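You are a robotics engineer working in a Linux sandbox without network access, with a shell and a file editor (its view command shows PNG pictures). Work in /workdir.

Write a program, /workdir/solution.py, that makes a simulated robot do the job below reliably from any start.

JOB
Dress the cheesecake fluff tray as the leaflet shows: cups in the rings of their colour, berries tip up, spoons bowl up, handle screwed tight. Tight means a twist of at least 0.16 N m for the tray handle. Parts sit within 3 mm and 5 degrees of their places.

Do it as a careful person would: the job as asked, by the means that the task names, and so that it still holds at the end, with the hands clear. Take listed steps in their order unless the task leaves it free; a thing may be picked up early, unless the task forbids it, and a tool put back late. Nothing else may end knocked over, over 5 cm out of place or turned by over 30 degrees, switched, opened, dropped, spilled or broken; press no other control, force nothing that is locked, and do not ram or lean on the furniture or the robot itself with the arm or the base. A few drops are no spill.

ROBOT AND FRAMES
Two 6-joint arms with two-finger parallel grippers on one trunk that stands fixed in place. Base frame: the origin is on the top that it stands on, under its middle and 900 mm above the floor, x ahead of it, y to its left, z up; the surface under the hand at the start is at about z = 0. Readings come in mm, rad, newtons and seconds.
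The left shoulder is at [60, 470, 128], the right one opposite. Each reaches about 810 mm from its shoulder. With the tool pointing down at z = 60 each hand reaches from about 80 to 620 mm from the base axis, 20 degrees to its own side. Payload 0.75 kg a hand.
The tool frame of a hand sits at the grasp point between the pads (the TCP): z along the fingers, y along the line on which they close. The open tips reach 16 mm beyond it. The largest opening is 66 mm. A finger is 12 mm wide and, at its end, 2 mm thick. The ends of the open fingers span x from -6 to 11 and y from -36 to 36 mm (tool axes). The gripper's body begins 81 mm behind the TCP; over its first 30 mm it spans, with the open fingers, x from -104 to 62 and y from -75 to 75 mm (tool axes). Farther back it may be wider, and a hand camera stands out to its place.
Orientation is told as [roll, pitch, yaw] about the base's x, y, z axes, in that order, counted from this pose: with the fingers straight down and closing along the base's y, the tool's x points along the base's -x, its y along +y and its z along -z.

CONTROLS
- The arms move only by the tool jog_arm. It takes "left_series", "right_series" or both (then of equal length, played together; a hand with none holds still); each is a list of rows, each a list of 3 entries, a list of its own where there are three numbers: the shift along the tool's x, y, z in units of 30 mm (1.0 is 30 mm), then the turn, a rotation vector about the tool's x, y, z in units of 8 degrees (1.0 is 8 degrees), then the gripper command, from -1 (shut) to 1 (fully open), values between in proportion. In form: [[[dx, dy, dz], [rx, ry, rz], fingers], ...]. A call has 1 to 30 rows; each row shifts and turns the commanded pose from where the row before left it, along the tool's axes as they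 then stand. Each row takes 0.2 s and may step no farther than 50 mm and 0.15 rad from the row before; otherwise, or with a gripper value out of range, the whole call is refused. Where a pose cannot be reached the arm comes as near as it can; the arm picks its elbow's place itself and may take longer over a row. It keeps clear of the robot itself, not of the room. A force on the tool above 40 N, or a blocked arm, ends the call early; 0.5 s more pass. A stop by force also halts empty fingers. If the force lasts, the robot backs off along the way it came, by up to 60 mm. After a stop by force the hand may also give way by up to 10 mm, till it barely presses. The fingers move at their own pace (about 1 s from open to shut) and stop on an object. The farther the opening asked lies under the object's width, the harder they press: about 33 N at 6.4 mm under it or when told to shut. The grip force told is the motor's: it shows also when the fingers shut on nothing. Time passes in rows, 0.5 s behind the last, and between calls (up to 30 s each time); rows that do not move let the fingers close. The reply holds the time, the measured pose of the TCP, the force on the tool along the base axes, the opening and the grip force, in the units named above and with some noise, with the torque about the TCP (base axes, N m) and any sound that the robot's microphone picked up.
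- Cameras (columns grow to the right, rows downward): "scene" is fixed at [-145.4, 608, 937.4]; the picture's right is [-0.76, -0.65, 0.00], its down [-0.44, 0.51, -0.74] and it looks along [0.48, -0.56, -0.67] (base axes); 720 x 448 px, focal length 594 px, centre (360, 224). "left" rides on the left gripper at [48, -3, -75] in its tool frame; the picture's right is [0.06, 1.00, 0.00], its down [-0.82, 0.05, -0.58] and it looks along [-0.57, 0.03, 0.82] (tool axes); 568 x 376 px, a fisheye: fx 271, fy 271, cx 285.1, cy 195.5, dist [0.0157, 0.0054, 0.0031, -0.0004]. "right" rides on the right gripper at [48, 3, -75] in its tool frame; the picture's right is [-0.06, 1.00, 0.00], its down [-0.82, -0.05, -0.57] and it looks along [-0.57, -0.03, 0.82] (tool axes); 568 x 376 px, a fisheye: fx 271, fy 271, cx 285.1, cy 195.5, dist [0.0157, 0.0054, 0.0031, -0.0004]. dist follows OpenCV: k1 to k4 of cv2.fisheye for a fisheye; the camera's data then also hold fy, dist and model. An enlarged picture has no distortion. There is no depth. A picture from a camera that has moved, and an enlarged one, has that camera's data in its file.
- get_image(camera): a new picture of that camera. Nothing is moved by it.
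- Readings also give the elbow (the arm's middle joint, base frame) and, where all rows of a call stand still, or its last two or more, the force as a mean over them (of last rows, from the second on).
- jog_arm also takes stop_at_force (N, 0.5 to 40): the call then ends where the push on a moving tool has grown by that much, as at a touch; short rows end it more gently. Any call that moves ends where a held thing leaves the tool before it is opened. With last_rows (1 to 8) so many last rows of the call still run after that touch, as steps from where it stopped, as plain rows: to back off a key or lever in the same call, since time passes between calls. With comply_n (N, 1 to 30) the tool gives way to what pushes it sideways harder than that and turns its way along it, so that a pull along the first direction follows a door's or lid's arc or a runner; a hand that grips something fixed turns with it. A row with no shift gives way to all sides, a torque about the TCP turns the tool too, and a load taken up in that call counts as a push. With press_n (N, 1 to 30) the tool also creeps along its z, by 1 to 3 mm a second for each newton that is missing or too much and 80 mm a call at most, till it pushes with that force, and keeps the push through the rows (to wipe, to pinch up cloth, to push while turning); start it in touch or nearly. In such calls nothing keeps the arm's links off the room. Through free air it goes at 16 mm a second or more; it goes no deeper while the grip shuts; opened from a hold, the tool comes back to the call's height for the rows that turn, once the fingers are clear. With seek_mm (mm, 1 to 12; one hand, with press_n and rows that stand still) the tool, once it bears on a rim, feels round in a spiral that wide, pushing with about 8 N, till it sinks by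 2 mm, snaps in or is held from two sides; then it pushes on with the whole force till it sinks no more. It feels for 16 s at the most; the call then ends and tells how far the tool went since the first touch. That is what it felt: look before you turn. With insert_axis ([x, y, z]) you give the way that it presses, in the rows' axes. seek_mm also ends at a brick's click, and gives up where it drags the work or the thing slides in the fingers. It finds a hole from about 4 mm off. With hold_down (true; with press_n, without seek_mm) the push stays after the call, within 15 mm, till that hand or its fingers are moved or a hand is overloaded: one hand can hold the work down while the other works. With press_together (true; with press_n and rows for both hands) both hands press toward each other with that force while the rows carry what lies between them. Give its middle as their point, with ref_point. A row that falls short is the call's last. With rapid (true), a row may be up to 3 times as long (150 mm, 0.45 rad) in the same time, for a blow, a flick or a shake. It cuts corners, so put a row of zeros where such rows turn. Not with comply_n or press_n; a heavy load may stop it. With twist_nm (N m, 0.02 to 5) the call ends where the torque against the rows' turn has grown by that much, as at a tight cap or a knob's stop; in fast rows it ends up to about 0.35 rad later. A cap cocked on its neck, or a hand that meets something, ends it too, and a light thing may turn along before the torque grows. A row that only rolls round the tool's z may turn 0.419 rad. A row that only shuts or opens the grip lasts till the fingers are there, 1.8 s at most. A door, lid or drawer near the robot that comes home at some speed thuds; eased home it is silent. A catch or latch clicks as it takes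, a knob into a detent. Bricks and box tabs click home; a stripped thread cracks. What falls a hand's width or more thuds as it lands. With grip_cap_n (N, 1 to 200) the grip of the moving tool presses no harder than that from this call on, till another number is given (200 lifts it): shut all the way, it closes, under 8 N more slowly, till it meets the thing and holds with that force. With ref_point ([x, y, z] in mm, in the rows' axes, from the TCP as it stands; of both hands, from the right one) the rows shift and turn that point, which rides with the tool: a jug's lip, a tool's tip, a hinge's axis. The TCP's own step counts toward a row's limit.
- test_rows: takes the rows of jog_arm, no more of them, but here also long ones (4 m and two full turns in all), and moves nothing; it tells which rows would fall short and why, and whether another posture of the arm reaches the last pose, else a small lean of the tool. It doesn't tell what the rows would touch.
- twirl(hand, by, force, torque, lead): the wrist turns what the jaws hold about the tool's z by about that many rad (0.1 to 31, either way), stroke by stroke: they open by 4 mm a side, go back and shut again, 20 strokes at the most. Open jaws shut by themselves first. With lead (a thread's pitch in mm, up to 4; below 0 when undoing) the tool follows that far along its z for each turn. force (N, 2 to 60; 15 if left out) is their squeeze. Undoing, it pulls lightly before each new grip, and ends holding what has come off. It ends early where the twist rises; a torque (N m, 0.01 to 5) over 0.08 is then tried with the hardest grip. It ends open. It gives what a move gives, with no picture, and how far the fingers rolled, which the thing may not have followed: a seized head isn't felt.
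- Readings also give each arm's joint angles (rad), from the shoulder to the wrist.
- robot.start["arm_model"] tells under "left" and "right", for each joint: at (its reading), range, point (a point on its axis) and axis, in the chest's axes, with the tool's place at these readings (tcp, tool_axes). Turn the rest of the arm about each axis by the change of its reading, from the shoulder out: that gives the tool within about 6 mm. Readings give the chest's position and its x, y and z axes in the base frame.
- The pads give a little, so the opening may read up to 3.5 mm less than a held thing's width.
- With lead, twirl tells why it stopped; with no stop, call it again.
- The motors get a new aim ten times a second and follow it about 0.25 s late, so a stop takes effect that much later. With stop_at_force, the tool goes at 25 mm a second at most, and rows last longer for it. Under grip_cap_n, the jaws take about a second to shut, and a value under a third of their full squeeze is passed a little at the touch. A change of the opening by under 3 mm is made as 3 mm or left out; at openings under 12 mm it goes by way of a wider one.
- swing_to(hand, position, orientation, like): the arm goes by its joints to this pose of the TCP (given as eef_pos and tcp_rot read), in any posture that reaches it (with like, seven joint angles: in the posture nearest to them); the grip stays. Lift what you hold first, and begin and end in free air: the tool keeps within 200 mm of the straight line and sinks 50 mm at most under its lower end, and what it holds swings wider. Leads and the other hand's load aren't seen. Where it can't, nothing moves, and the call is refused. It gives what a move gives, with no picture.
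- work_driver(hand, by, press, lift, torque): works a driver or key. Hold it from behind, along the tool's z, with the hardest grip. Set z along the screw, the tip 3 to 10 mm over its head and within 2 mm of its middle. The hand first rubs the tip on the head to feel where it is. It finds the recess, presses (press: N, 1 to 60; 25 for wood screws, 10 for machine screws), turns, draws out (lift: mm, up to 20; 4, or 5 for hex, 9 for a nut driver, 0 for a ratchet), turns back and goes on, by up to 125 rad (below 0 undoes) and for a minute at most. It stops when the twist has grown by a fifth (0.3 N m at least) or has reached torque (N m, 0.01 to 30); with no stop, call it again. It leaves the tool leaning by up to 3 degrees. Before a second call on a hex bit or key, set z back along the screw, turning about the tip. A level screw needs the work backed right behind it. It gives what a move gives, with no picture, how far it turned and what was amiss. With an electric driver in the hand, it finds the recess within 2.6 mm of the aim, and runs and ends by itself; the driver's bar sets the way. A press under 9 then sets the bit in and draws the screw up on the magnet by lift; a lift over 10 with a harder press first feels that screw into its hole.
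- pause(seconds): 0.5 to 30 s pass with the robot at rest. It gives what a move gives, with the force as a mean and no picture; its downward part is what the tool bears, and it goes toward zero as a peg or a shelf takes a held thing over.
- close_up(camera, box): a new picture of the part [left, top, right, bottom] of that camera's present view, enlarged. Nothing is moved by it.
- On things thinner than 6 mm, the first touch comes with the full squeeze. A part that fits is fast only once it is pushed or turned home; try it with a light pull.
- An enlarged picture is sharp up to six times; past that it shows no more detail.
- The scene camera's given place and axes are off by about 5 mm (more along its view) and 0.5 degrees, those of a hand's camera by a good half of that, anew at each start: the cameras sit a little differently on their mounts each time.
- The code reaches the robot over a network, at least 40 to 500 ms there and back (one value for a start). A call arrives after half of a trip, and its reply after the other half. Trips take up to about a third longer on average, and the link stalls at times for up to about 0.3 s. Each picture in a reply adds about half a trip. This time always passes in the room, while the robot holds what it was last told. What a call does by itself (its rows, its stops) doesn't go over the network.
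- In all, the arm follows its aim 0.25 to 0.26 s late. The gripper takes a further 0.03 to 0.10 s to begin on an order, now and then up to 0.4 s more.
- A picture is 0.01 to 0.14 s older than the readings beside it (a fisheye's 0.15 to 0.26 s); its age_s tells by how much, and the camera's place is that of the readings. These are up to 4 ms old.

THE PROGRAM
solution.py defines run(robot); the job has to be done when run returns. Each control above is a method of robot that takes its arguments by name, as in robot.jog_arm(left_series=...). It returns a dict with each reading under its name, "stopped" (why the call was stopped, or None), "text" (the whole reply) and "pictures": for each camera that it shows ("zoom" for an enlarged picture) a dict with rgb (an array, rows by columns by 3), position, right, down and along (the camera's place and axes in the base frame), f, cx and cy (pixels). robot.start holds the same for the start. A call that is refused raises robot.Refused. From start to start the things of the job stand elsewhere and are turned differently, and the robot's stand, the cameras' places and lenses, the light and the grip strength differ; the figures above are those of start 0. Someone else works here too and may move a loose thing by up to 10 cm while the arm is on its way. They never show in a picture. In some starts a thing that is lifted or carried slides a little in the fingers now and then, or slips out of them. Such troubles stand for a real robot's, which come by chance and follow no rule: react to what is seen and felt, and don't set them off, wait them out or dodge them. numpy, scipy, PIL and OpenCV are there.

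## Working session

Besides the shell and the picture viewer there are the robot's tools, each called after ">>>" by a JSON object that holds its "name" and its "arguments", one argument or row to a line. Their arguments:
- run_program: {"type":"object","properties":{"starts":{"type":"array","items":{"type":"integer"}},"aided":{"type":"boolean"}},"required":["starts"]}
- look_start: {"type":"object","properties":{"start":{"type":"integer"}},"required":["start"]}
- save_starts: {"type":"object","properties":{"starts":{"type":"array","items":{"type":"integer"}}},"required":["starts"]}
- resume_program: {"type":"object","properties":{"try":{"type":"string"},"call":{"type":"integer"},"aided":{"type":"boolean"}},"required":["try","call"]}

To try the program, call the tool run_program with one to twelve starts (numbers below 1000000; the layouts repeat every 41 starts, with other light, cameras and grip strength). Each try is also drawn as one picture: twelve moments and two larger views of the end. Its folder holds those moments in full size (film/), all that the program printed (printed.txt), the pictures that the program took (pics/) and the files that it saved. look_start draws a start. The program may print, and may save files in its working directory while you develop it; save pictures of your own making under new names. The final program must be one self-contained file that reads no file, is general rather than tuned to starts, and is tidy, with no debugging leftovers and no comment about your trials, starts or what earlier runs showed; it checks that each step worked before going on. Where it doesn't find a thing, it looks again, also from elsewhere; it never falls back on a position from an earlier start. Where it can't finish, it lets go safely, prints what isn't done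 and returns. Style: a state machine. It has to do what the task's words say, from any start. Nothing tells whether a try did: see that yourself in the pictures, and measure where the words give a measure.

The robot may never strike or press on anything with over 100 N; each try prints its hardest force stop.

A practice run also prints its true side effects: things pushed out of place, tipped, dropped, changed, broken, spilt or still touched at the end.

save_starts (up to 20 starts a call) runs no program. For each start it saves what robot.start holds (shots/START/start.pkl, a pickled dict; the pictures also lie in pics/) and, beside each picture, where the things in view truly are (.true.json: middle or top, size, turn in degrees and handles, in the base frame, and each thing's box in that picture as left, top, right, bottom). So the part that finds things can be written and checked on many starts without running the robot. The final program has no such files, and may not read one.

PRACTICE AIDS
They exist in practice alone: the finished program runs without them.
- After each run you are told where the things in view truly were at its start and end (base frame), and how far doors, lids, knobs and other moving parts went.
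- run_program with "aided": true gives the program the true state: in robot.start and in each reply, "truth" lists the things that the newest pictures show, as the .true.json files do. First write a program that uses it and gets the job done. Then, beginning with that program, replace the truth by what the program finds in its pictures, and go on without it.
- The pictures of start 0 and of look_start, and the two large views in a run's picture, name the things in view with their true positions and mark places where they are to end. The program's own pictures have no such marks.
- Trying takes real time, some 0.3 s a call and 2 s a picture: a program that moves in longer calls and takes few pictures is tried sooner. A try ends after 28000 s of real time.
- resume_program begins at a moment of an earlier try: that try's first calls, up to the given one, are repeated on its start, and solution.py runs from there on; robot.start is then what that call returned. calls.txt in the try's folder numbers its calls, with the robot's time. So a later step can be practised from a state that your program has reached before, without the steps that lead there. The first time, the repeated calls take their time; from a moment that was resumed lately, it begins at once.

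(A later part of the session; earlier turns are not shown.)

>>> {"name": "run_program", "arguments": {
  "starts": [0],
  "aided": true
}}

```text
start 0: the program ran to its end; ended at 4 s after 9 calls; force stops 0; side effects: none; picture: runs/004_start0/film.png
truly, at the start (base frame, mm): round serving tray middle [325.0, -10.0, 87.0], turned -90.0 degrees; vanilla fluff cup middle [430.0, 310.0, 98.0], turned -90.0 degrees; strawberry fluff cup middle [335.0, 205.0, 98.0], turned -90.0 degrees; cocoa fluff cup middle [240.0, 310.0, 98.0], turned -90.0 degrees; vanilla fluff cup middle [240.0, 205.0, 98.0], turned -90.0 degrees; strawberry fluff cup middle [335.0, 310.0, 98.0], turned -90.0 degrees; cocoa fluff cup middle [430.0, 205.0, 98.0], turned -90.0 degrees; tasting spoon middle [435.0, -194.0, 116.0], turned -90.0 degrees; tasting spoon middle [435.0, -228.0, 116.0], turned -90.0 degrees; tasting spoon middle [435.0, -262.0, 116.0], turned -90.0 degrees; tasting spoon middle [435.0, -296.0, 116.0], turned -90.0 degrees; tasting spoon middle [435.0, -330.0, 116.0], turned -90.0 degrees; tasting spoon middle [435.0, -364.0, 116.0], turned -90.0 degrees; garnish berry middle [345.0, -211.0, 81.0], turned -90.0 degrees; garnish berry middle [345.0, -272.0, 81.0], turned -20.0 degrees; garnish berry middle [345.0, -334.0, 81.0], turned 50.0 degrees
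truly, at the end (base frame, mm): round serving tray middle [325.0, -10.0, 87.0], turned -90.0 degrees; vanilla fluff cup middle [430.0, 310.0, 98.0], turned -90.0 degrees; strawberry fluff cup middle [335.0, 205.0, 98.0], turned -90.0 degrees; cocoa fluff cup middle [240.0, 310.0, 98.0], turned -90.0 degrees; vanilla fluff cup middle [240.0, 205.0, 98.0], turned -90.0 degrees; strawberry fluff cup middle [335.0, 310.0, 98.0], turned -90.0 degrees; cocoa fluff cup middle [430.0, 205.0, 98.0], turned -90.0 degrees; tasting spoon middle [435.0, -194.0, 116.0], turned -90.0 degrees; tasting spoon middle [435.0, -228.0, 116.0], turned -90.0 degrees; tasting spoon middle [435.0, -262.0, 116.0], turned -90.0 degrees; tasting spoon middle [435.0, -296.0, 116.0], turned -90.0 degrees; tasting spoon middle [435.0, -330.0, 116.0], turned -90.0 degrees; tasting spoon middle [435.0, -364.0, 116.0], turned -90.0 degrees; garnish berry middle [345.0, -211.0, 81.0], turned -90.0 degrees; garnish berry middle [345.0, -272.0, 81.0], turned -20.0 degrees; garnish berry middle [345.0, -334.0, 81.0], turned 50.0 degrees
f its own
{'position': array([-145.4,  608. ,  937.4]), 'right': array([-0.7591, -0.6509,  0.    ]), 'down': array([-0.4388,  0.5117, -0.7387]), 'along': array([ 0.4808, -0.5607, -0.6741]), 'f': 1330.6, 'cx': 416.0, 'cy': 412.2, 'age_s': 0.09}
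1.97 times; it has an f, cx and cy of its own
{'position': array([ 230.6, -217.1,  392.8]), 'right': array([ 0.0591,  0.9982, -0.0065]), 'down': array([ 0.8204, -0.0448,  0.57  ]), 'along': array([ 0.5687, -0.039 , -0.8216]), 'f': 533.0, 'cx': 312.4, 'cy': 24.1, 'age_s': 0.203}
time: 1.9
left_eef_pos: [300.4, 470.3, 325.7]
left_tcp_rot: [-0.002, 0.009, -0.002]
left_contact_force: [0.4, 0.7, 0.3]
left_wrist_torque: [0.06, 0.0, -0.04]
left_width: 65.9
left_grip_force: 0.1
left_joint angles: [-0.002, -0.335, 0.0, 1.587, 0.002, 1.901, -0.003]
left_elbow: [16.9, 470.0, 431.2]
right_eef_pos: [279.6, -216.6, 314.3]
right_tcp_rot: [-0.019, -0.396, 0.009]
right_contact_force: [3.7, 5.3, 5.5]
right_wrist_torque: [-0.14, 0.11, 0.0]
right_width: 65.9
right_grip_force: 0.1
right_joint angles: [1.063, -0.195, 0.0, 1.548, -0.351, 1.599, 1.012]
right_elbow: [59.9, -470.1, 434.0]
right joints allow a turn about the tool's z of: [1.92, -4.014]
chest position: [-0.0, -0.1, 128.0]
chest axes: [[1.0, 0.0, 0.0], [0.0, 1.0, 0.0], [0.0, 0.0, 1.0]]
dict_keys(['stopped', 'text', 'time', 'left_eef_pos', 'left_tcp_rot', 'left_contact_force', 'left_wrist_torque', 'left_width', 'left_grip_force', 'left_joint angles', 'left_elbow', 'right_eef_pos', 'right_tcp_rot', 'right_contact_force', 'right_wrist_torque', 'right_width', 'right_grip_force', 'right_joint angles', 'right_elbow', "right joints allow a turn about the tool's z of", 'chest position', 'chest axes', 'truth', 'pictures']) dict_keys([])
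taken
time: 3.8
left_eef_pos: [300.4, 470.2, 325.7]
left_tcp_rot: [-0.002, 0.009, -0.002]
left_contact_force: [0.7, 0.4, 0.3]
left_wrist_torque: [0.01, 0.0, 0.0]
left_width: 65.9
left_grip_force: 0.1
left_joint angles: [-0.002, -0.335, 0.0, 1.587, 0.002, 1.901, -0.003]
left_elbow: [16.9, 470.0, 431.2]
right_eef_pos: [276.7, -220.9, 318.5]
right_tcp_rot: [0.0, 0.414, 0.005]
right_contact_force: [-7.1, -5.6, -6.9]
right_wrist_torque: [0.07, -0.13, -0.03]
right_width: 65.9
right_grip_force: 0.1
right_joint angles: [0.698, 0.138, 0.0, 1.148, 0.314, 2.159, 0.827]
right_elbow: [137.0, -406.0, 417.3]
right joints allow a turn about the tool's z of: [2.094, -3.84]
chest position: [-0.0, -0.1, 128.0]
chest axes: [[1.0, 0.0, 0.0], [0.0, 1.0, 0.0], [0.0, 0.0, 1.0]]
```

```bash
cd /workdir; ls -R runs/004_start0 | head -60; cat runs/004_start0/calls.txt; head -c 1500 runs/004_start0/printed.txt; python3 -c "
import cv2,glob
for f in sorted(glob.glob('runs/004_start0/pics/*.png')): print(f,cv2.imread(f).shape)"
```

```text
runs/004_start0:
calls.txt
film
film.png
pics
printed.txt
solution.py

runs/004_start0/film:
00_0s.png
01_0s.png
02_0s.png
03_0s.png
04_0s.png
05_0s.png
06_4s.png
07_4s.png
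08_4s.png
09_4s.png
10_4s.png
11_4s.png

runs/004_start0/pics:
000_left.json
000_left.png
000_right.json
000_right.png
000_scene.json
000_scene.png
001_zoom.json
001_zoom.png
002_zoom.json
002_zoom.png
003_zoom.json
003_zoom.png
004_zoom.json
004_zoom.png
005_zoom.json
005_zoom.png
007_right.json
007_right.png
009_right.json
009_right.png
1 0.1 s close_up
2 0.2 s close_up
3 0.3 s close_up
4 0.5 s close_up
5 0.6 s close_up
6 1.9 s jog_arm
7 2.0 s get_image
8 3.8 s jog_arm
9 3.9 s get_image
[
{
"name": "round serving tray",
"centre": [
325.0,
-10.0,
87.0
],
"size": [
240.0,
240.0,
46.0
],
"yaw": -90.0,
"tilt": 0,
"foot_top_z": [
64.0,
110.0
]
},
{
"name": "vanilla fluff cup",
"centre": [
2.24 times; it has an f, cx and cy of its own
{'position': array([-145.4,  608. ,  937.4]), 'right': array([-0.7591, -0.6509,  0.    ]), 'down': array([-0.4388,  0.5117, -0.7387]), 'along': array([ 0.4808, -0.5607, -0.6741]), 'f': 1330.6, 'cx': 416.0, 'cy': 412.2, 'age_s': 0.09}
1.97 times; it has an f, cx and cy of its own
{'position': array([ 230.6, -217.1,  392.8]), 'right': array([ 0.0591,  0.9982, -0.0065]), 'down': array([ 0.8204, -0.0448,  0.57  ]), 'along': array([ 0.5687, -0.039 , -0.8216]), 'f': 533.0, 'cx': 312.4, 'cy': 24.1, 'age_s': 0.203}
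time: 1.9
left_eef_pos: [300.4, 470.3, 325.7]
left_tcp_rot: [-0.002, 0.009, -0.002]
left_contact_force: [0.4, 0.7, 0.3]
left_wrist_torque: [0.06, 0.0, -0.04]
left_width: 65.9
left_grip_force: 0.1
left_joint angles: [-0.002, -0.335, 0.0, 1.587, 0.002, 1.901, -0.003]
left_elbow: [16.9, 470.0, 431.2]
right_eef_pos: [279.6, -216.6, 314.3]
right_tcp_rot: [-0.019, -0.396, 0.009]
right_contact_force: [3.7, 5.3, 5.5]
right_wrist_torque: [-0.14, 0.11, 0.0]
right_width: 65.9
right_grip_force: 0.1
right_joint angles: [1.063, -0.195, 0.0, 1.548, -0.351, 1.599, 1.012]
right_elbow: [59.9, -470.1, 434.0]
right joints allow a turn about the tool's z of: [1.92, -4.014]
chest position: [-0.0, -0.1, 128.0]
chest axes: [[1.0, 0.0, 0.0], [0.0, 1.0, 0.runs/004_start0/pics/000_left.png (376, 568, 3)
runs/004_start0/pics/000_right.png (376, 568, 3)
runs/004_start0/pics/000_scene.png (448, 720, 3)
runs/004_start0/pics/001_zoom.png (448, 720, 3)
runs/004_start0/pics/002_zoom.png (568, 568, 3)
runs/004_start0/pics/003_zoom.png (448, 720, 3)
runs/004_start0/pics/004_zoom.png (448, 720, 3)
runs/004_start0/pics/005_zoom.png (448, 720, 3)
runs/004_start0/pics/007_right.png (376, 568, 3)
runs/004_start0/pics/009_right.png (376, 568, 3)
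```

View /workdir/runs/004_start0/film.png

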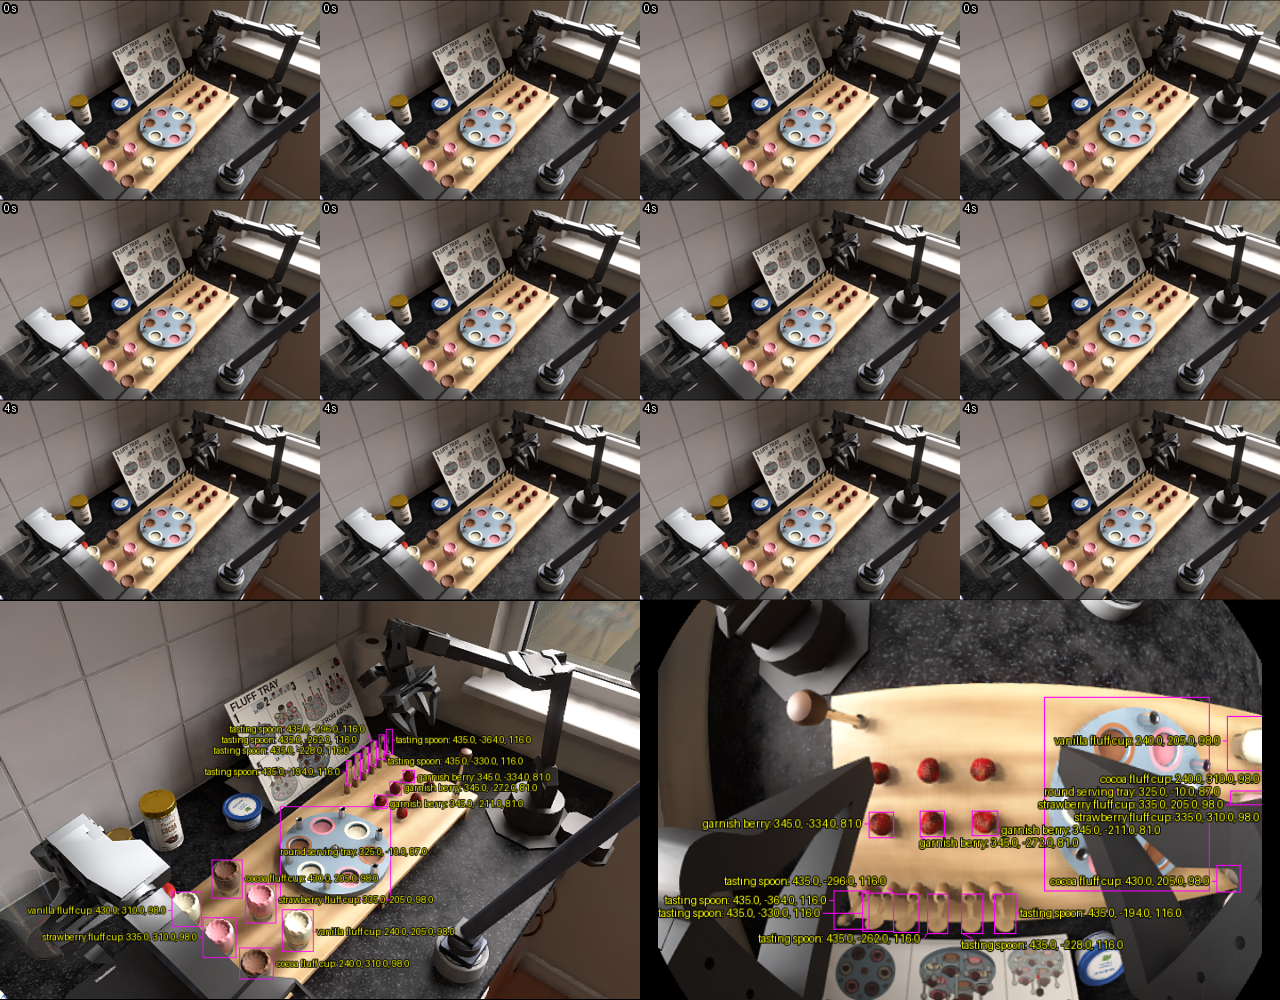

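```bash
cd /workdir; python3 -c "
import cv2,numpy as np
d='runs/004_start0/pics/'
a=[cv2.imread(d+f'00{i}_zoom.png') for i in (1,3,4,5)]
cv2.imwrite('/tmp/v.png',np.vstack([np.hstack(a[:2]),np.hstack(a[2:])]))
b=cv2.rotate(cv2.imread(d+'007_right.png'),cv2.ROTATE_180)
cv2.imwrite('/tmp/v2.png',cv2.resize(b,None,fx=2,fy=2,interpolation=cv2.INTER_CUBIC))
"
```

```text
(no output)
```

View /tmp/v.png

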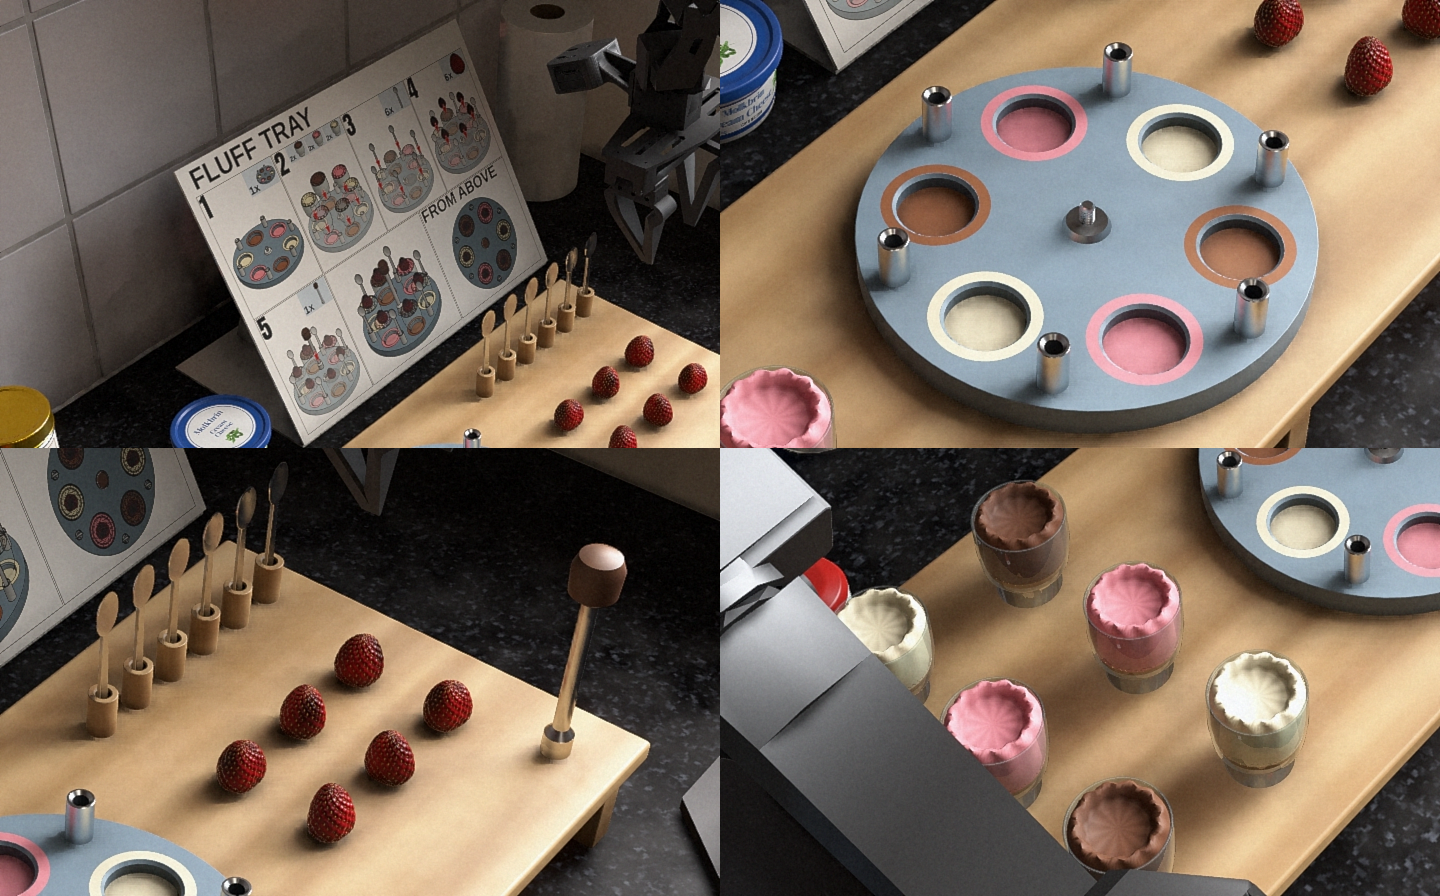

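View /tmp/v2.png

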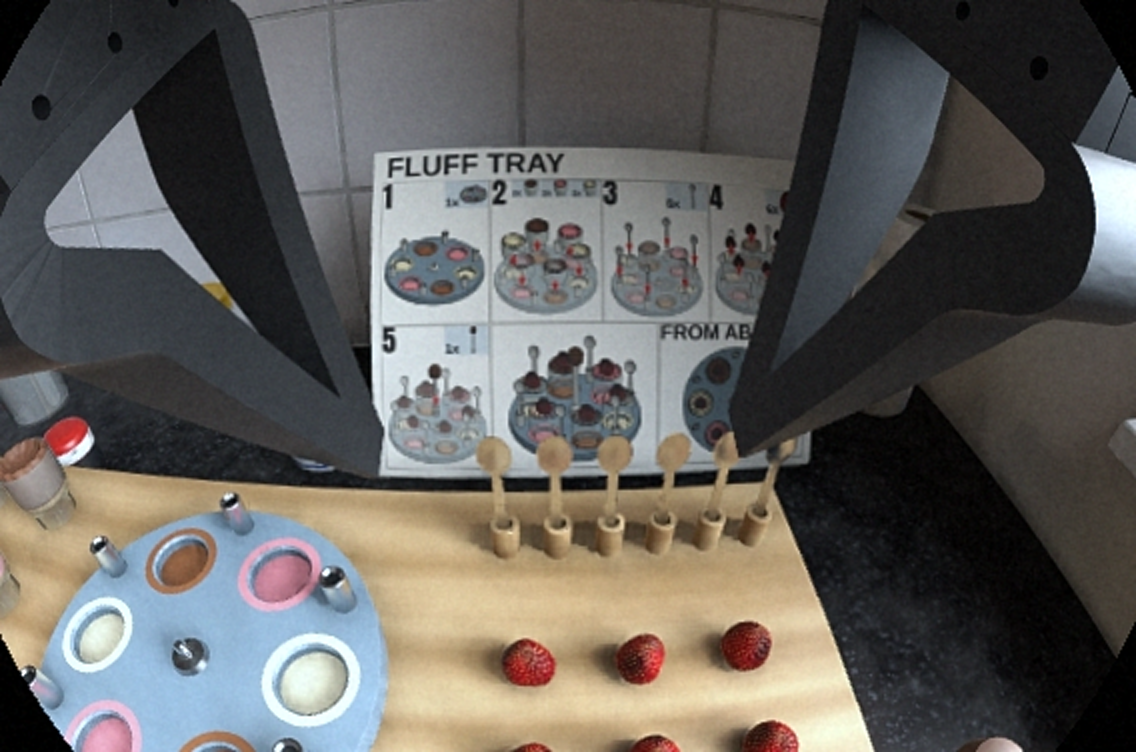

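```bash
cd /workdir; cat > solution.py <<'E'
import numpy as np, json
def run(robot):
    r=robot.jog_arm(right_series=[[[0,0,0],[0,-1,0],1]]*3)
    r=robot.jog_arm(right_series=[[[-1,-0.7,0],[0,0,0],1]]*2)
    r=robot.get_image(camera='right')
    print(r['truth'])
    for b in ([190,190,380,330],[200,130,290,220],[250,130,340,220],[200,200,290,300],[250,200,340,300],[290,200,380,300]):
        r=robot.close_up(camera='right',box=b)
        print([ (t['name'],t['centre'],t['size']) for t in r['truth']])
    r=robot.close_up(camera='scene',box=[490,150,560,240])
    print(r['truth'])
    r=robot.close_up(camera='scene',box=[310,335,370,400])
    r=robot.close_up(camera='scene',box=[380,160,430,225])
    r=robot.close_up(camera='scene',box=[350,255,420,325])
E
```

```text
(no output)
```

>>> {"name": "run_program", "arguments": {
  "starts": [0],
  "aided": true
}}

```text
start 0: the program ran to its end; ended at 4 s after 13 calls; force stops 0; side effects: none; picture: runs/005_start0/film.png
truly, at the start (base frame, mm): round serving tray middle [325.0, -10.0, 87.0], turned -90.0 degrees; vanilla fluff cup middle [430.0, 310.0, 98.0], turned -90.0 degrees; strawberry fluff cup middle [335.0, 205.0, 98.0], turned -90.0 degrees; cocoa fluff cup middle [240.0, 310.0, 98.0], turned -90.0 degrees; vanilla fluff cup middle [240.0, 205.0, 98.0], turned -90.0 degrees; strawberry fluff cup middle [335.0, 310.0, 98.0], turned -90.0 degrees; cocoa fluff cup middle [430.0, 205.0, 98.0], turned -90.0 degrees; tasting spoon middle [435.0, -194.0, 116.0], turned -90.0 degrees; tasting spoon middle [435.0, -228.0, 116.0], turned -90.0 degrees; tasting spoon middle [435.0, -262.0, 116.0], turned -90.0 degrees; tasting spoon middle [435.0, -296.0, 116.0], turned -90.0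 degrees; tasting spoon middle [435.0, -330.0, 116.0], turned -90.0 degrees; tasting spoon middle [435.0, -364.0, 116.0], turned -90.0 degrees; garnish berry middle [345.0, -211.0, 81.0], turned -90.0 degrees; garnish berry middle [345.0, -272.0, 81.0], turned -20.0 degrees; garnish berry middle [345.0, -334.0, 81.0], turned 50.0 degrees
truly, at the end (base frame, mm): round serving tray middle [325.0, -10.0, 87.0], turned -90.0 degrees; vanilla fluff cup middle [430.0, 310.0, 98.0], turned -90.0 degrees; strawberry fluff cup middle [335.0, 205.0, 98.0], turned -90.0 degrees; cocoa fluff cup middle [240.0, 310.0, 98.0], turned -90.0 degrees; vanilla fluff cup middle [240.0, 205.0, 98.0], turned -90.0 degrees; strawberry fluff cup middle [335.0, 310.0, 98.0], turned -90.0 degrees; cocoa fluff cup middle [430.0, 205.0, 98.0], turned -90.0 degrees; tasting spoon middle [435.0, -194.0, 116.0], turned -90.0 degrees; tasting spoon middle [435.0, -228.0, 116.0], turned -90.0 degrees; tasting spoon middle [435.0, -262.0, 116.0], turned -90.0 degrees; tasting spoon middle [435.0, -296.0, 116.0], turned -90.0 degrees; tasting spoon middle [435.0, -330.0, 116.0], turned -90.0 degrees; tasting spoon middle [435.0, -364.0, 116.0], turned -90.0 degrees; garnish berry middle [345.0, -211.0, 81.0], turned -90.0 degrees; garnish berry middle [345.0, -272.0, 81.0], turned -20.0 degrees; garnish berry middle [345.0, -334.0, 81.0], turned 50.0 degrees
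.0, 103.0]), ('garnish berry', [345.0, -211.0, 81.0], [30.0, 28.0, 33.0]), ('garnish berry', [345.0, -272.0, 81.0], [30.0, 28.0, 33.0]), ('garnish berry', [345.0, -334.0, 81.0], [30.0, 28.0, 33.0])]
[{'name': 'round serving tray', 'centre': [325.0, -10.0, 87.0], 'size': [240.0, 240.0, 46.0], 'yaw': -90.0, 'tilt': 0, 'foot_top_z': [64.0, 110.0]}, {'name': 'vanilla fluff cup', 'centre': [430.0, 310.0, 98.0], 'size': [56.0, 56.0, 67.0], 'yaw': -90.0, 'tilt': 0, 'foot_top_z': [64.0, 131.0]}, {'name': 'strawberry fluff cup', 'centre': [335.0, 205.0, 98.0], 'size': [56.0, 56.0, 67.0], 'yaw': -90.0, 'tilt': 0, 'foot_top_z': [64.0, 131.0]}, {'name': 'cocoa fluff cup', 'centre': [240.0, 310.0, 98.0], 'size': [56.0, 56.0, 67.0], 'yaw': -90.0, 'tilt': 0, 'foot_top_z': [64.0, 131.0]}, {'name': 'vanilla fluff cup', 'centre': [240.0, 205.0, 98.0], 'size': [56.0, 56.0, 67.0], 'yaw': -90.0, 'tilt': 0, 'foot_top_z': [64.0, 131.0]}, {'name': 'strawberry fluff cup', 'centre': [335.0, 310.0, 98.0], 'size': [56.0, 56.0, 67.0], 'yaw': -90.0, 'tilt': 0, 'foot_top_z': [64.0, 131.0]}, {'name': 'cocoa fluff cup', 'centre': [430.0, 205.0, 98.0], 'size': [56.0, 56.0, 67.0], 'yaw': -90.0, 'tilt': 0, 'foot_top_z': [64.0, 131.0]}, {'name': 'tasting spoon', 'centre': [435.0, -194.0, 116.0], 'size': [20.0, 4.0, 103.0], 'yaw': -90.0, 'tilt': 1, 'foot_top_z': [64.0, 168.0]}, {'name': 'tasting spoon', 'centre': [435.0, -228.0, 116.0], 'size': [20.0, 4.0, 103.0], 'yaw': -90.0, 'tilt': 1, 'foot_top_z': [64.0, 168.0]}, {'name': 'tasting spoon', 'centre': [435.0, -262.0, 116.0], 'size': [20.0, 4.0, 103.0], 'yaw': -90.0, 'tilt': 1, 'foot_top_z': [64.0, 168.0]}, {'name': 'tasting spoon', 'centre': [435.0, -296.0, 116.0], 'size': [20.0, 4.0, 103.0], 'yaw': -90.0, 'tilt': 1, 'foot_top_z': [64.0, 168.0]}, {'name':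 'tasting spoon', 'centre': [435.0, -330.0, 116.0], 'size': [20.0, 4.0, 103.0], 'yaw': -90.0, 'tilt': 1, 'foot_top_z': [64.0, 168.0]}, {'name': 'tasting spoon', 'centre': [435.0, -364.0, 116.0], 'size': [20.0, 4.0, 103.0], 'yaw': -90.0, 'tilt': 1, 'foot_top_z': [64.0, 168.0]}, {'name': 'garnish berry', 'centre': [345.0, -211.0, 81.0], 'size': [30.0, 28.0, 33.0], 'yaw': -90.0, 'tilt': 0, 'foot_top_z': [64.0, 97.0]}, {'name': 'garnish berry', 'centre': [345.0, -272.0, 81.0], 'size': [30.0, 28.0, 33.0], 'yaw': -20.0, 'tilt': 0, 'foot_top_z': [64.0, 97.0]}, {'name': 'garnish berry', 'centre': [345.0, -334.0, 81.0], 'size': [30.0, 28.0, 33.0], 'yaw': 50.0, 'tilt': 0, 'foot_top_z': [64.0, 97.0]}]
```

```bash
cd /workdir; ls runs/005_start0/pics/*.png; python3 -c "
import cv2,numpy as np
d='runs/005_start0/pics/'
a=[cv2.rotate(cv2.imread(d+f'{i:03d}_zoom.png'),cv2.ROTATE_180) for i in (4,5,6,7,8,9)]
print([x.shape for x in a])
a=[cv2.resize(x,(568,568)) for x in a]
cv2.imwrite('/tmp/v.png',np.vstack([np.hstack(a[:3]),np.hstack(a[3:])]))
a=[cv2.imread(d+f'{i:03d}_zoom.png') for i in (10,11,12,13)]
cv2.imwrite('/tmp/v2.png',np.vstack([np.hstack(a[:2]),np.hstack(a[2:])]))
"; grep -o "tray handle[^}]*" runs/005_start0/printed.txt | head -2
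```

```text
runs/005_start0/pics/000_left.png
runs/005_start0/pics/000_right.png
runs/005_start0/pics/000_scene.png
runs/005_start0/pics/003_right.png
runs/005_start0/pics/004_zoom.png
runs/005_start0/pics/005_zoom.png
runs/005_start0/pics/006_zoom.png
runs/005_start0/pics/007_zoom.png
runs/005_start0/pics/008_zoom.png
runs/005_start0/pics/009_zoom.png
runs/005_start0/pics/010_zoom.png
runs/005_start0/pics/011_zoom.png
runs/005_start0/pics/012_zoom.png
runs/005_start0/pics/013_zoom.png
[(568, 568, 3), (568, 568, 3), (568, 568, 3), (568, 568, 3), (568, 568, 3), (568, 568, 3)]
```

View /tmp/v.png

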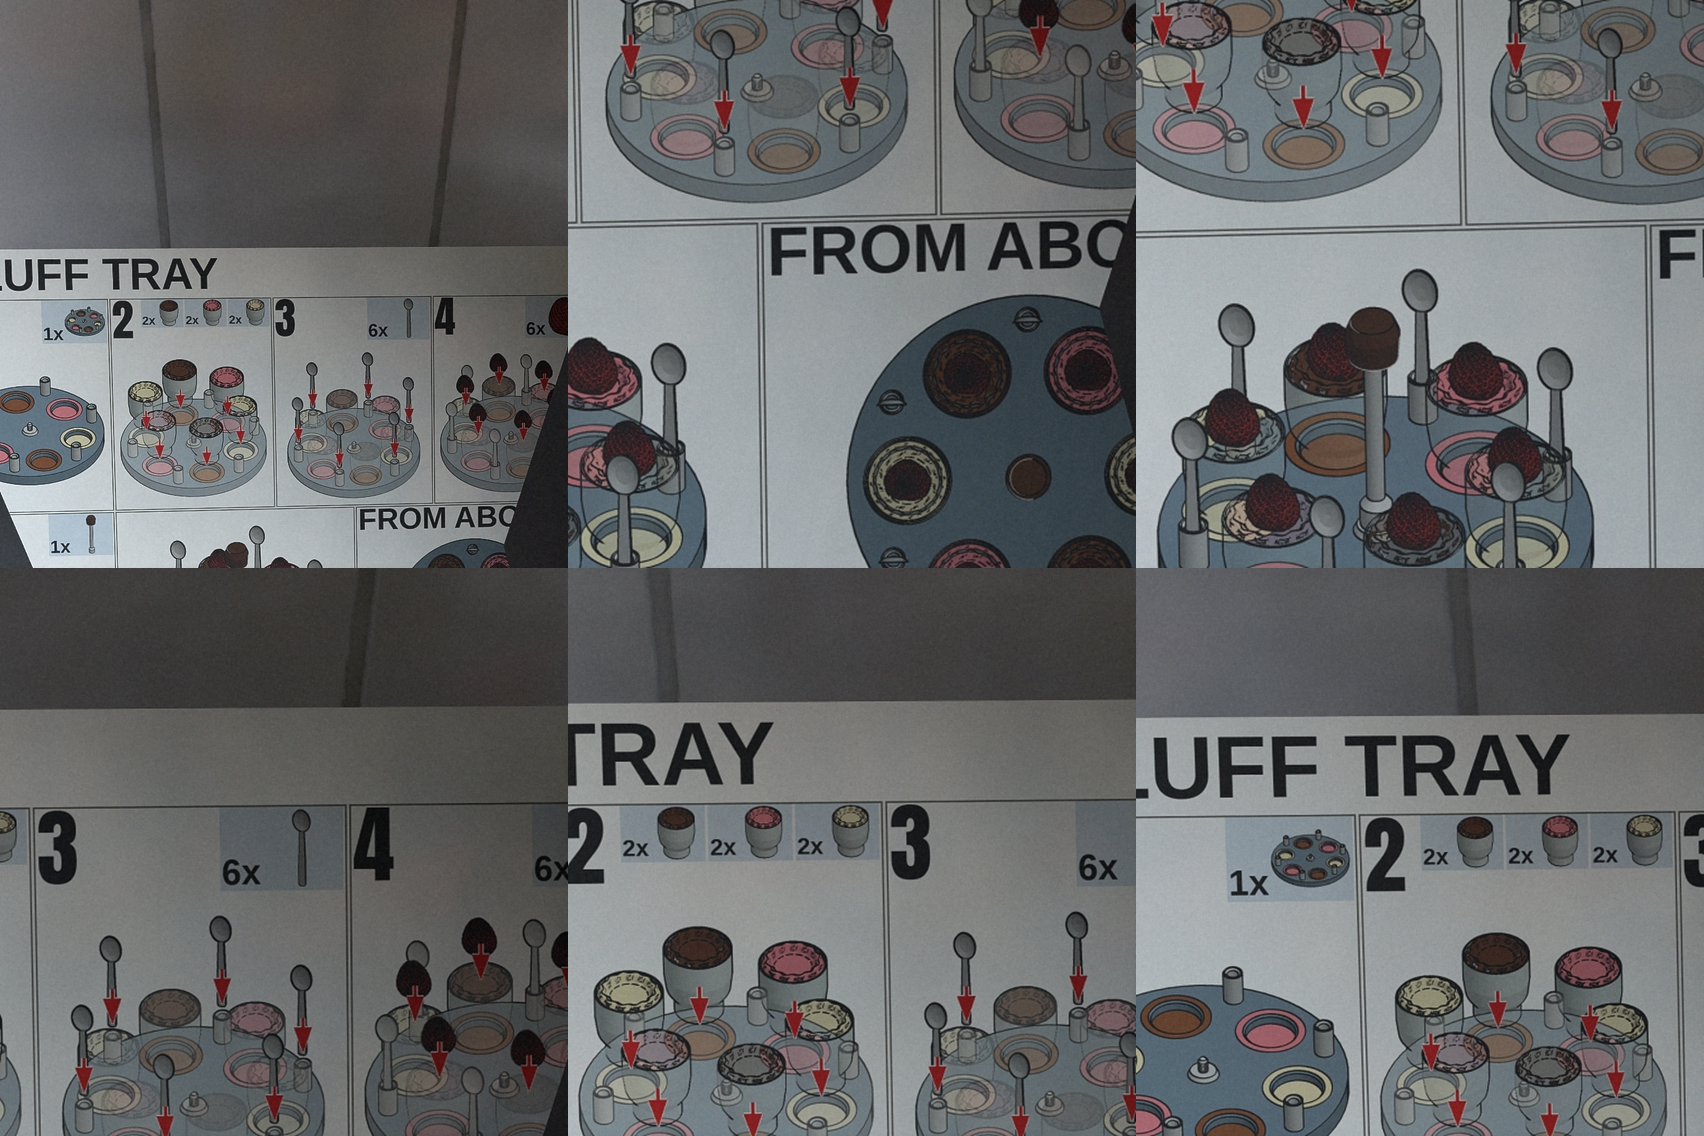

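View /tmp/v2.png

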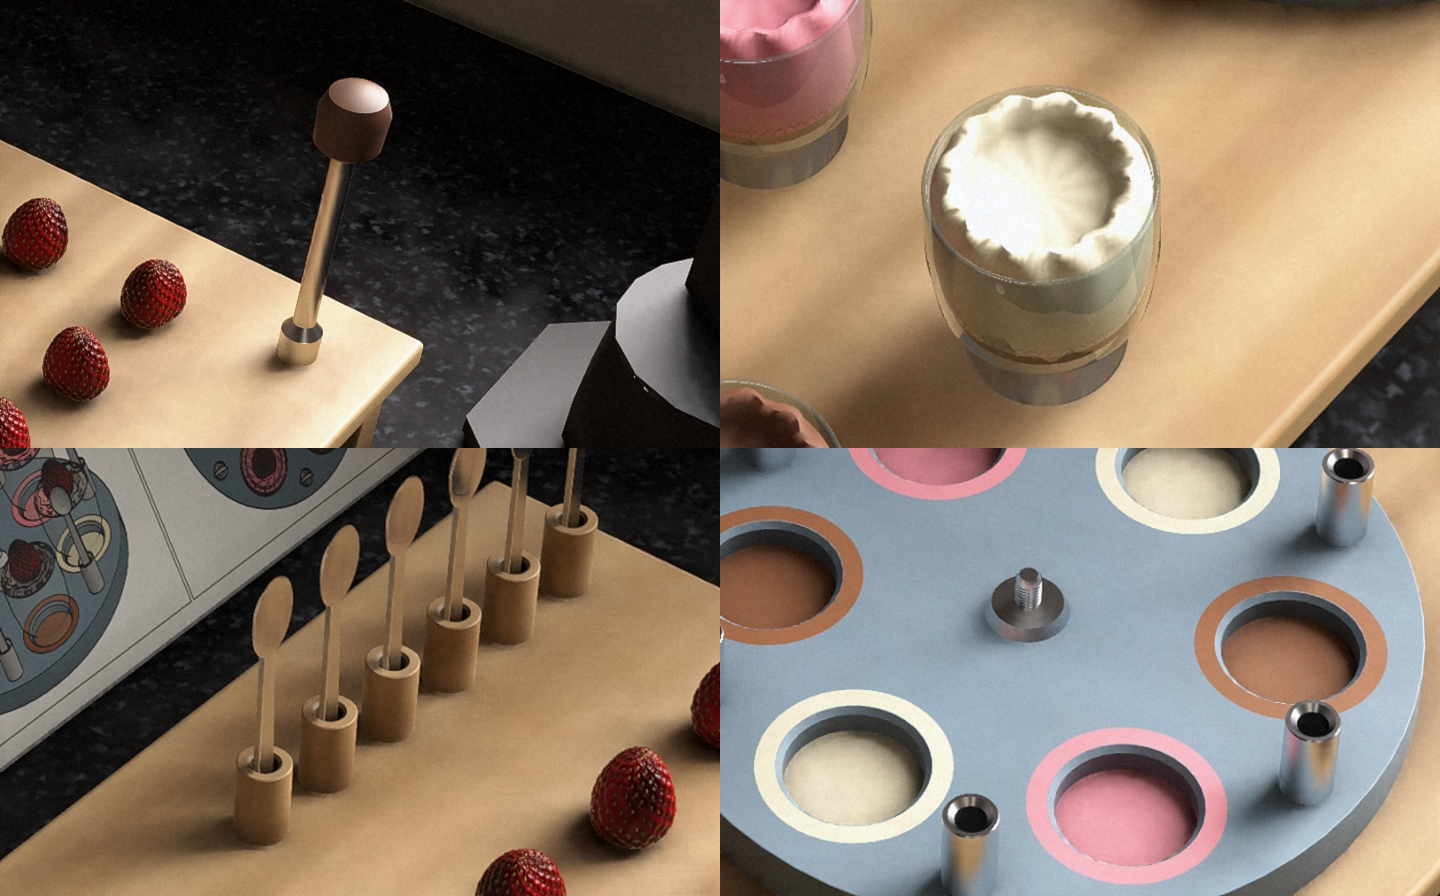

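```bash
mkdir -p /workdir/dev && cd /workdir/dev; cat > base.py <<'E'
import numpy as np, pickle, cv2, time
from scipy.spatial.transform import Rotation as Rot
R0=np.diag([-1.,1,-1])
def rv(v): return Rot.from_rotvec(v).as_matrix()
def lg(R): return Rot.from_matrix(R).as_rotvec()
def mk(R,p):
    T=np.eye(4);T[:3,:3]=R;T[:3,3]=p;return T
def inv(T): return mk(T[:3,:3].T,-T[:3,:3].T@T[:3,3])
def read_pose(r,h): return mk(Rot.from_euler('xyz',r[h+'_tcp_rot']).as_matrix()@R0,r[h+'_eef_pos'])
def tool(p,yaw=0,tilt=0):
    return mk(rv([0,0,np.radians(yaw)])@rv([0,-np.radians(tilt),0])@R0,p)
def cam_pose(p): 
    M=np.array([p['right'],p['down'],p['along']]).T
    u,s,vt=np.linalg.svd(M); return mk(u@vt,p['position'])
class Rig:
    def __init__(s,robot):
        s.r=robot; s.last=robot.start; s.cmd={h:read_pose(robot.start,h) for h in('left','right')}; s.g={'left':1,'right':1}; s.log=[]
        s.rec('start',robot.start)
    def rec(s,tag,r,**k):
        d={a:b for a,b in r.items() if a not in('text',)}; d['tag']=tag; d['cmd']={h:T.copy() for h,T in s.cmd.items()}; d['text']=r['text'][:600] if tag!='go' else ''; d.update(k); s.log.append(d)
        if 'time' in r and 'left_eef_pos' in r: s.last=r
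    def go(s,h,T,g=None,v=30,w=0.12,hold=0,**kw):
        if g is not None: s.g[h]=g
        A=s.cmd[h]; d=T[:3,3]-A[:3,3]; a=lg(A[:3,:3].T@T[:3,:3])
        n=max(1,int(np.ceil(max(np.linalg.norm(d)/v,np.linalg.norm(a)/w))))
        rows=[]
        for i in range(n):
            R=A[:3,:3]@rv(a*i/n)
            rows.append([(R.T@d/n/30).tolist(),(np.degrees(a/n)/8).tolist(),s.g[h]])
        rows+= [[[0,0,0],[0,0,0],s.g[h]]]*hold
        for i in range(0,len(rows),30):
            r=s.r.jog_arm(**{h+'_series':rows[i:i+30]},**kw)
            if r['stopped']: print('stopped',r['stopped'])
        s.cmd[h]=T.copy(); s.rec('go',r,h=h); return r
    def pic(s,h,tag='pic'):
        r=s.r.get_image(camera=h); s.rec(tag,r,h=h,rd={a:b for a,b in s.last.items() if a not in('text','pictures','truth')}); return r['pictures'][h]
    def zoom(s,h,box,tag='zoom'):
        r=s.r.close_up(camera=h,box=box); s.rec(tag,r,h=h,rd={a:b for a,b in s.last.items() if a not in('text','pictures','truth')}); return r['pictures']['zoom']
    def save(s): pickle.dump(s.log,open('log.pkl','wb'))
E
cat > e1.py <<'E'
def run(robot):
    g=Rig(robot); rng=np.random.default_rng(0)
    c=np.array(robot.start['truth'][0]['centre'])
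    for h,sg in(('right',-1),('left',1)):
        home=g.cmd[h].copy()
        o='left' if h=='right' else 'right'
        g.go(o,tool([330,-sg*400,300]))
        poses=[]
        for az,tilt,back,z in [(0,0,0,250),(50,0,30,230),(90,0,40,220),(55,15,60,220),(55,30,50,220),(90,30,50,200),(30,30,40,200),(55,40,20,190),(55,0,20,200),(140,0,0,220),(180,0,0,220),(180,-10,0,220),(200,-25,0,220),(200,-25,30,260),(120,0,20,220),(55,20,70,260),(0,0,0,250)]:
            a=-sg*az
            d=np.array([np.cos(np.radians(a)),np.sin(np.radians(a)),0])
            p=np.array([c[0]-20,c[1]+sg*50,z])-d*back
            g.go(h,tool(p,a,tilt),hold=2); g.pic(h)
            r=robot.pause(seconds=1.0); g.rec('pause',r,h=h)
        g.go(h,tool([330,sg*400,300]))
    g.save()
E
cat base.py e1.py > ../solution.py
```

```text
(no output)
```

>>> {"name": "run_program", "arguments": {
  "starts": [0,2],
  "aided": true
}}

```text
start 0: the program ran to its end; ended at 148 s after 106 calls; force stops 0; side effects: none; picture: runs/006_start0/film.png
truly, at the start (base frame, mm): round serving tray middle [325.0, -10.0, 87.0], turned -90.0 degrees; vanilla fluff cup middle [430.0, 310.0, 98.0], turned -90.0 degrees; strawberry fluff cup middle [335.0, 205.0, 98.0], turned -90.0 degrees; cocoa fluff cup middle [240.0, 310.0, 98.0], turned -90.0 degrees; vanilla fluff cup middle [240.0, 205.0, 98.0], turned -90.0 degrees; strawberry fluff cup middle [335.0, 310.0, 98.0], turned -90.0 degrees; cocoa fluff cup middle [430.0, 205.0, 98.0], turned -90.0 degrees; tasting spoon middle [435.0, -194.0, 116.0], turned -90.0 degrees; tasting spoon middle [435.0, -228.0, 116.0], turned -90.0 degrees; tasting spoon middle [435.0, -262.0, 116.0], turned -90.0 degrees; tasting spoon middle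 [435.0, -296.0, 116.0], turned -90.0 degrees; tasting spoon middle [435.0, -330.0, 116.0], turned -90.0 degrees; tasting spoon middle [435.0, -364.0, 116.0], turned -90.0 degrees; garnish berry middle [345.0, -211.0, 81.0], turned -90.0 degrees; garnish berry middle [345.0, -272.0, 81.0], turned -20.0 degrees; garnish berry middle [345.0, -334.0, 81.0], turned 50.0 degrees
truly, at the end (base frame, mm): round serving tray middle [325.0, -10.0, 87.0], turned -90.0 degrees; vanilla fluff cup middle [430.0, 310.0, 98.0], turned -90.0 degrees; strawberry fluff cup middle [335.0, 205.0, 98.0], turned -90.0 degrees; cocoa fluff cup middle [240.0, 310.0, 98.0], turned -90.0 degrees; vanilla fluff cup middle [240.0, 205.0, 98.0], turned -90.0 degrees; strawberry fluff cup middle [335.0, 310.0, 98.0], turned -90.0 degrees; cocoa fluff cup middle [430.0, 205.0, 98.0], turned -90.0 degrees; tasting spoon middle [435.0, -194.0, 116.0], turned -90.0 degrees; tasting spoon middle [435.0, -228.0, 116.0], turned -90.0 degrees; tasting spoon middle [435.0, -262.0, 116.0], turned -90.0 degrees; tasting spoon middle [435.0, -296.0, 116.0], turned -90.0 degrees; tasting spoon middle [435.0, -330.0, 116.0], turned -90.0 degrees; tasting spoon middle [435.0, -364.0, 116.0], turned -90.0 degrees; garnish berry middle [345.0, -211.0, 81.0], turned -90.0 degrees; garnish berry middle [345.0, -272.0, 81.0], turned -20.0 degrees; garnish berry middle [345.0, -334.0, 81.0], turned 50.0 degrees

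start 2: the program ran to its end; ended at 151 s after 106 calls; force stops 0; side effects: none; picture: runs/006_start2/film.png
truly, at the start (base frame, mm): round serving tray middle [325.0, 40.0, 87.0], turned -90.0 degrees; vanilla fluff cup middle [430.0, 360.0, 98.0], turned -90.0 degrees; strawberry fluff cup middle [335.0, 255.0, 98.0], turned -90.0 degrees; cocoa fluff cup middle [240.0, 360.0, 98.0], turned -90.0 degrees; vanilla fluff cup middle [240.0, 255.0, 98.0], turned -90.0 degrees; strawberry fluff cup middle [335.0, 360.0, 98.0], turned -90.0 degrees; cocoa fluff cup middle [430.0, 255.0, 98.0], turned -90.0 degrees; tasting spoon middle [435.0, -144.0, 116.0], turned -90.0 degrees; tasting spoon middle [435.0, -178.0, 116.0], turned -90.0 degrees; tasting spoon middle [435.0, -212.0, 116.0], turned -90.0 degrees; tasting spoon middle [435.0, -246.0, 116.0], turned -90.0 degrees; tasting spoon middle [435.0, -280.0, 116.0], turned -90.0 degrees; tasting spoon middle [435.0, -314.0, 116.0], turned -90.0 degrees; garnish berry middle [345.0, -161.0, 81.0], turned -90.0 degrees; garnish berry middle [346.0, -222.0, 81.0], turned -20.0 degrees; garnish berry middle [345.0, -284.0, 81.0], turned 50.0 degrees
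truly, at the end (base frame, mm): round serving tray middle [325.0, 40.0, 87.0], turned -90.0 degrees; vanilla fluff cup middle [430.0, 360.0, 98.0], turned -90.0 degrees; strawberry fluff cup middle [335.0, 255.0, 98.0], turned -90.0 degrees; cocoa fluff cup middle [240.0, 360.0, 98.0], turned -90.0 degrees; vanilla fluff cup middle [240.0, 255.0, 98.0], turned -90.0 degrees; strawberry fluff cup middle [335.0, 360.0, 98.0], turned -90.0 degrees; cocoa fluff cup middle [430.0, 255.0, 98.0], turned -90.0 degrees; tasting spoon middle [435.0, -144.0, 116.0], turned -90.0 degrees; tasting spoon middle [435.0, -178.0, 116.0], turned -90.0 degrees; tasting spoon middle [435.0, -212.0, 116.0], turned -90.0 degrees; garnish berry middle [345.0, -161.0, 81.0], turned -90.0 degrees; garnish berry middle [346.0, -222.0, 81.0], turned -20.0 degrees; garnish berry middle [345.0, -284.0, 81.0], turned 50.0 degrees; garnish berry middle [282.0, -160.0, 81.0], turned 120.0 degrees; garnish berry middle [283.0, -222.0, 81.0], turned -170.0 degrees; garnish berry middle [283.0, -285.0, 81.0], turned -100.0 degrees
```

```bash
cd /workdir; ls runs/006_start0; cat > dev/mont.py <<'E'
import sys,cv2,numpy as np
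def montage(ims,cols,w=None,out='/tmp/v.png',labels=None):
    h0,w0=ims[0].shape[:2]; w=w or w0; h=int(h0*w/w0)
    o=[]
    for i,im in enumerate(ims):
        s=min(w/im.shape[1],h/im.shape[0]); r=cv2.resize(np.ascontiguousarray(im),None,fx=s,fy=s,interpolation=cv2.INTER_AREA if s<1 else cv2.INTER_CUBIC)[:h,:w]
        c=np.zeros((h,w,3),np.uint8); c[:r.shape[0],:r.shape[1]]=r
        cv2.putText(c,str(labels[i] if labels else i),(4,16),0,0.55,(0,255,255),1); o.append(c)
    while len(o)%cols: o.append(np.zeros_like(o[0]))
    cv2.imwrite(out,np.vstack([np.hstack(o[i:i+cols]) for i in range(0,len(o),cols)]))
if __name__=='__main__':
    montage([cv2.imread(f) for f in sys.argv[3:]],int(sys.argv[1]),int(sys.argv[2]),labels=[f.split('/')[-1][:-4] for f in sys.argv[3:]])
E
python3 dev/mont.py 4 420 $(ls runs/006_start0/pics/*_right.png | tail -n +2 | head -16)
```

```text
calls.txt
film
film.png
log.pkl
pics
printed.txt
solution.py
```

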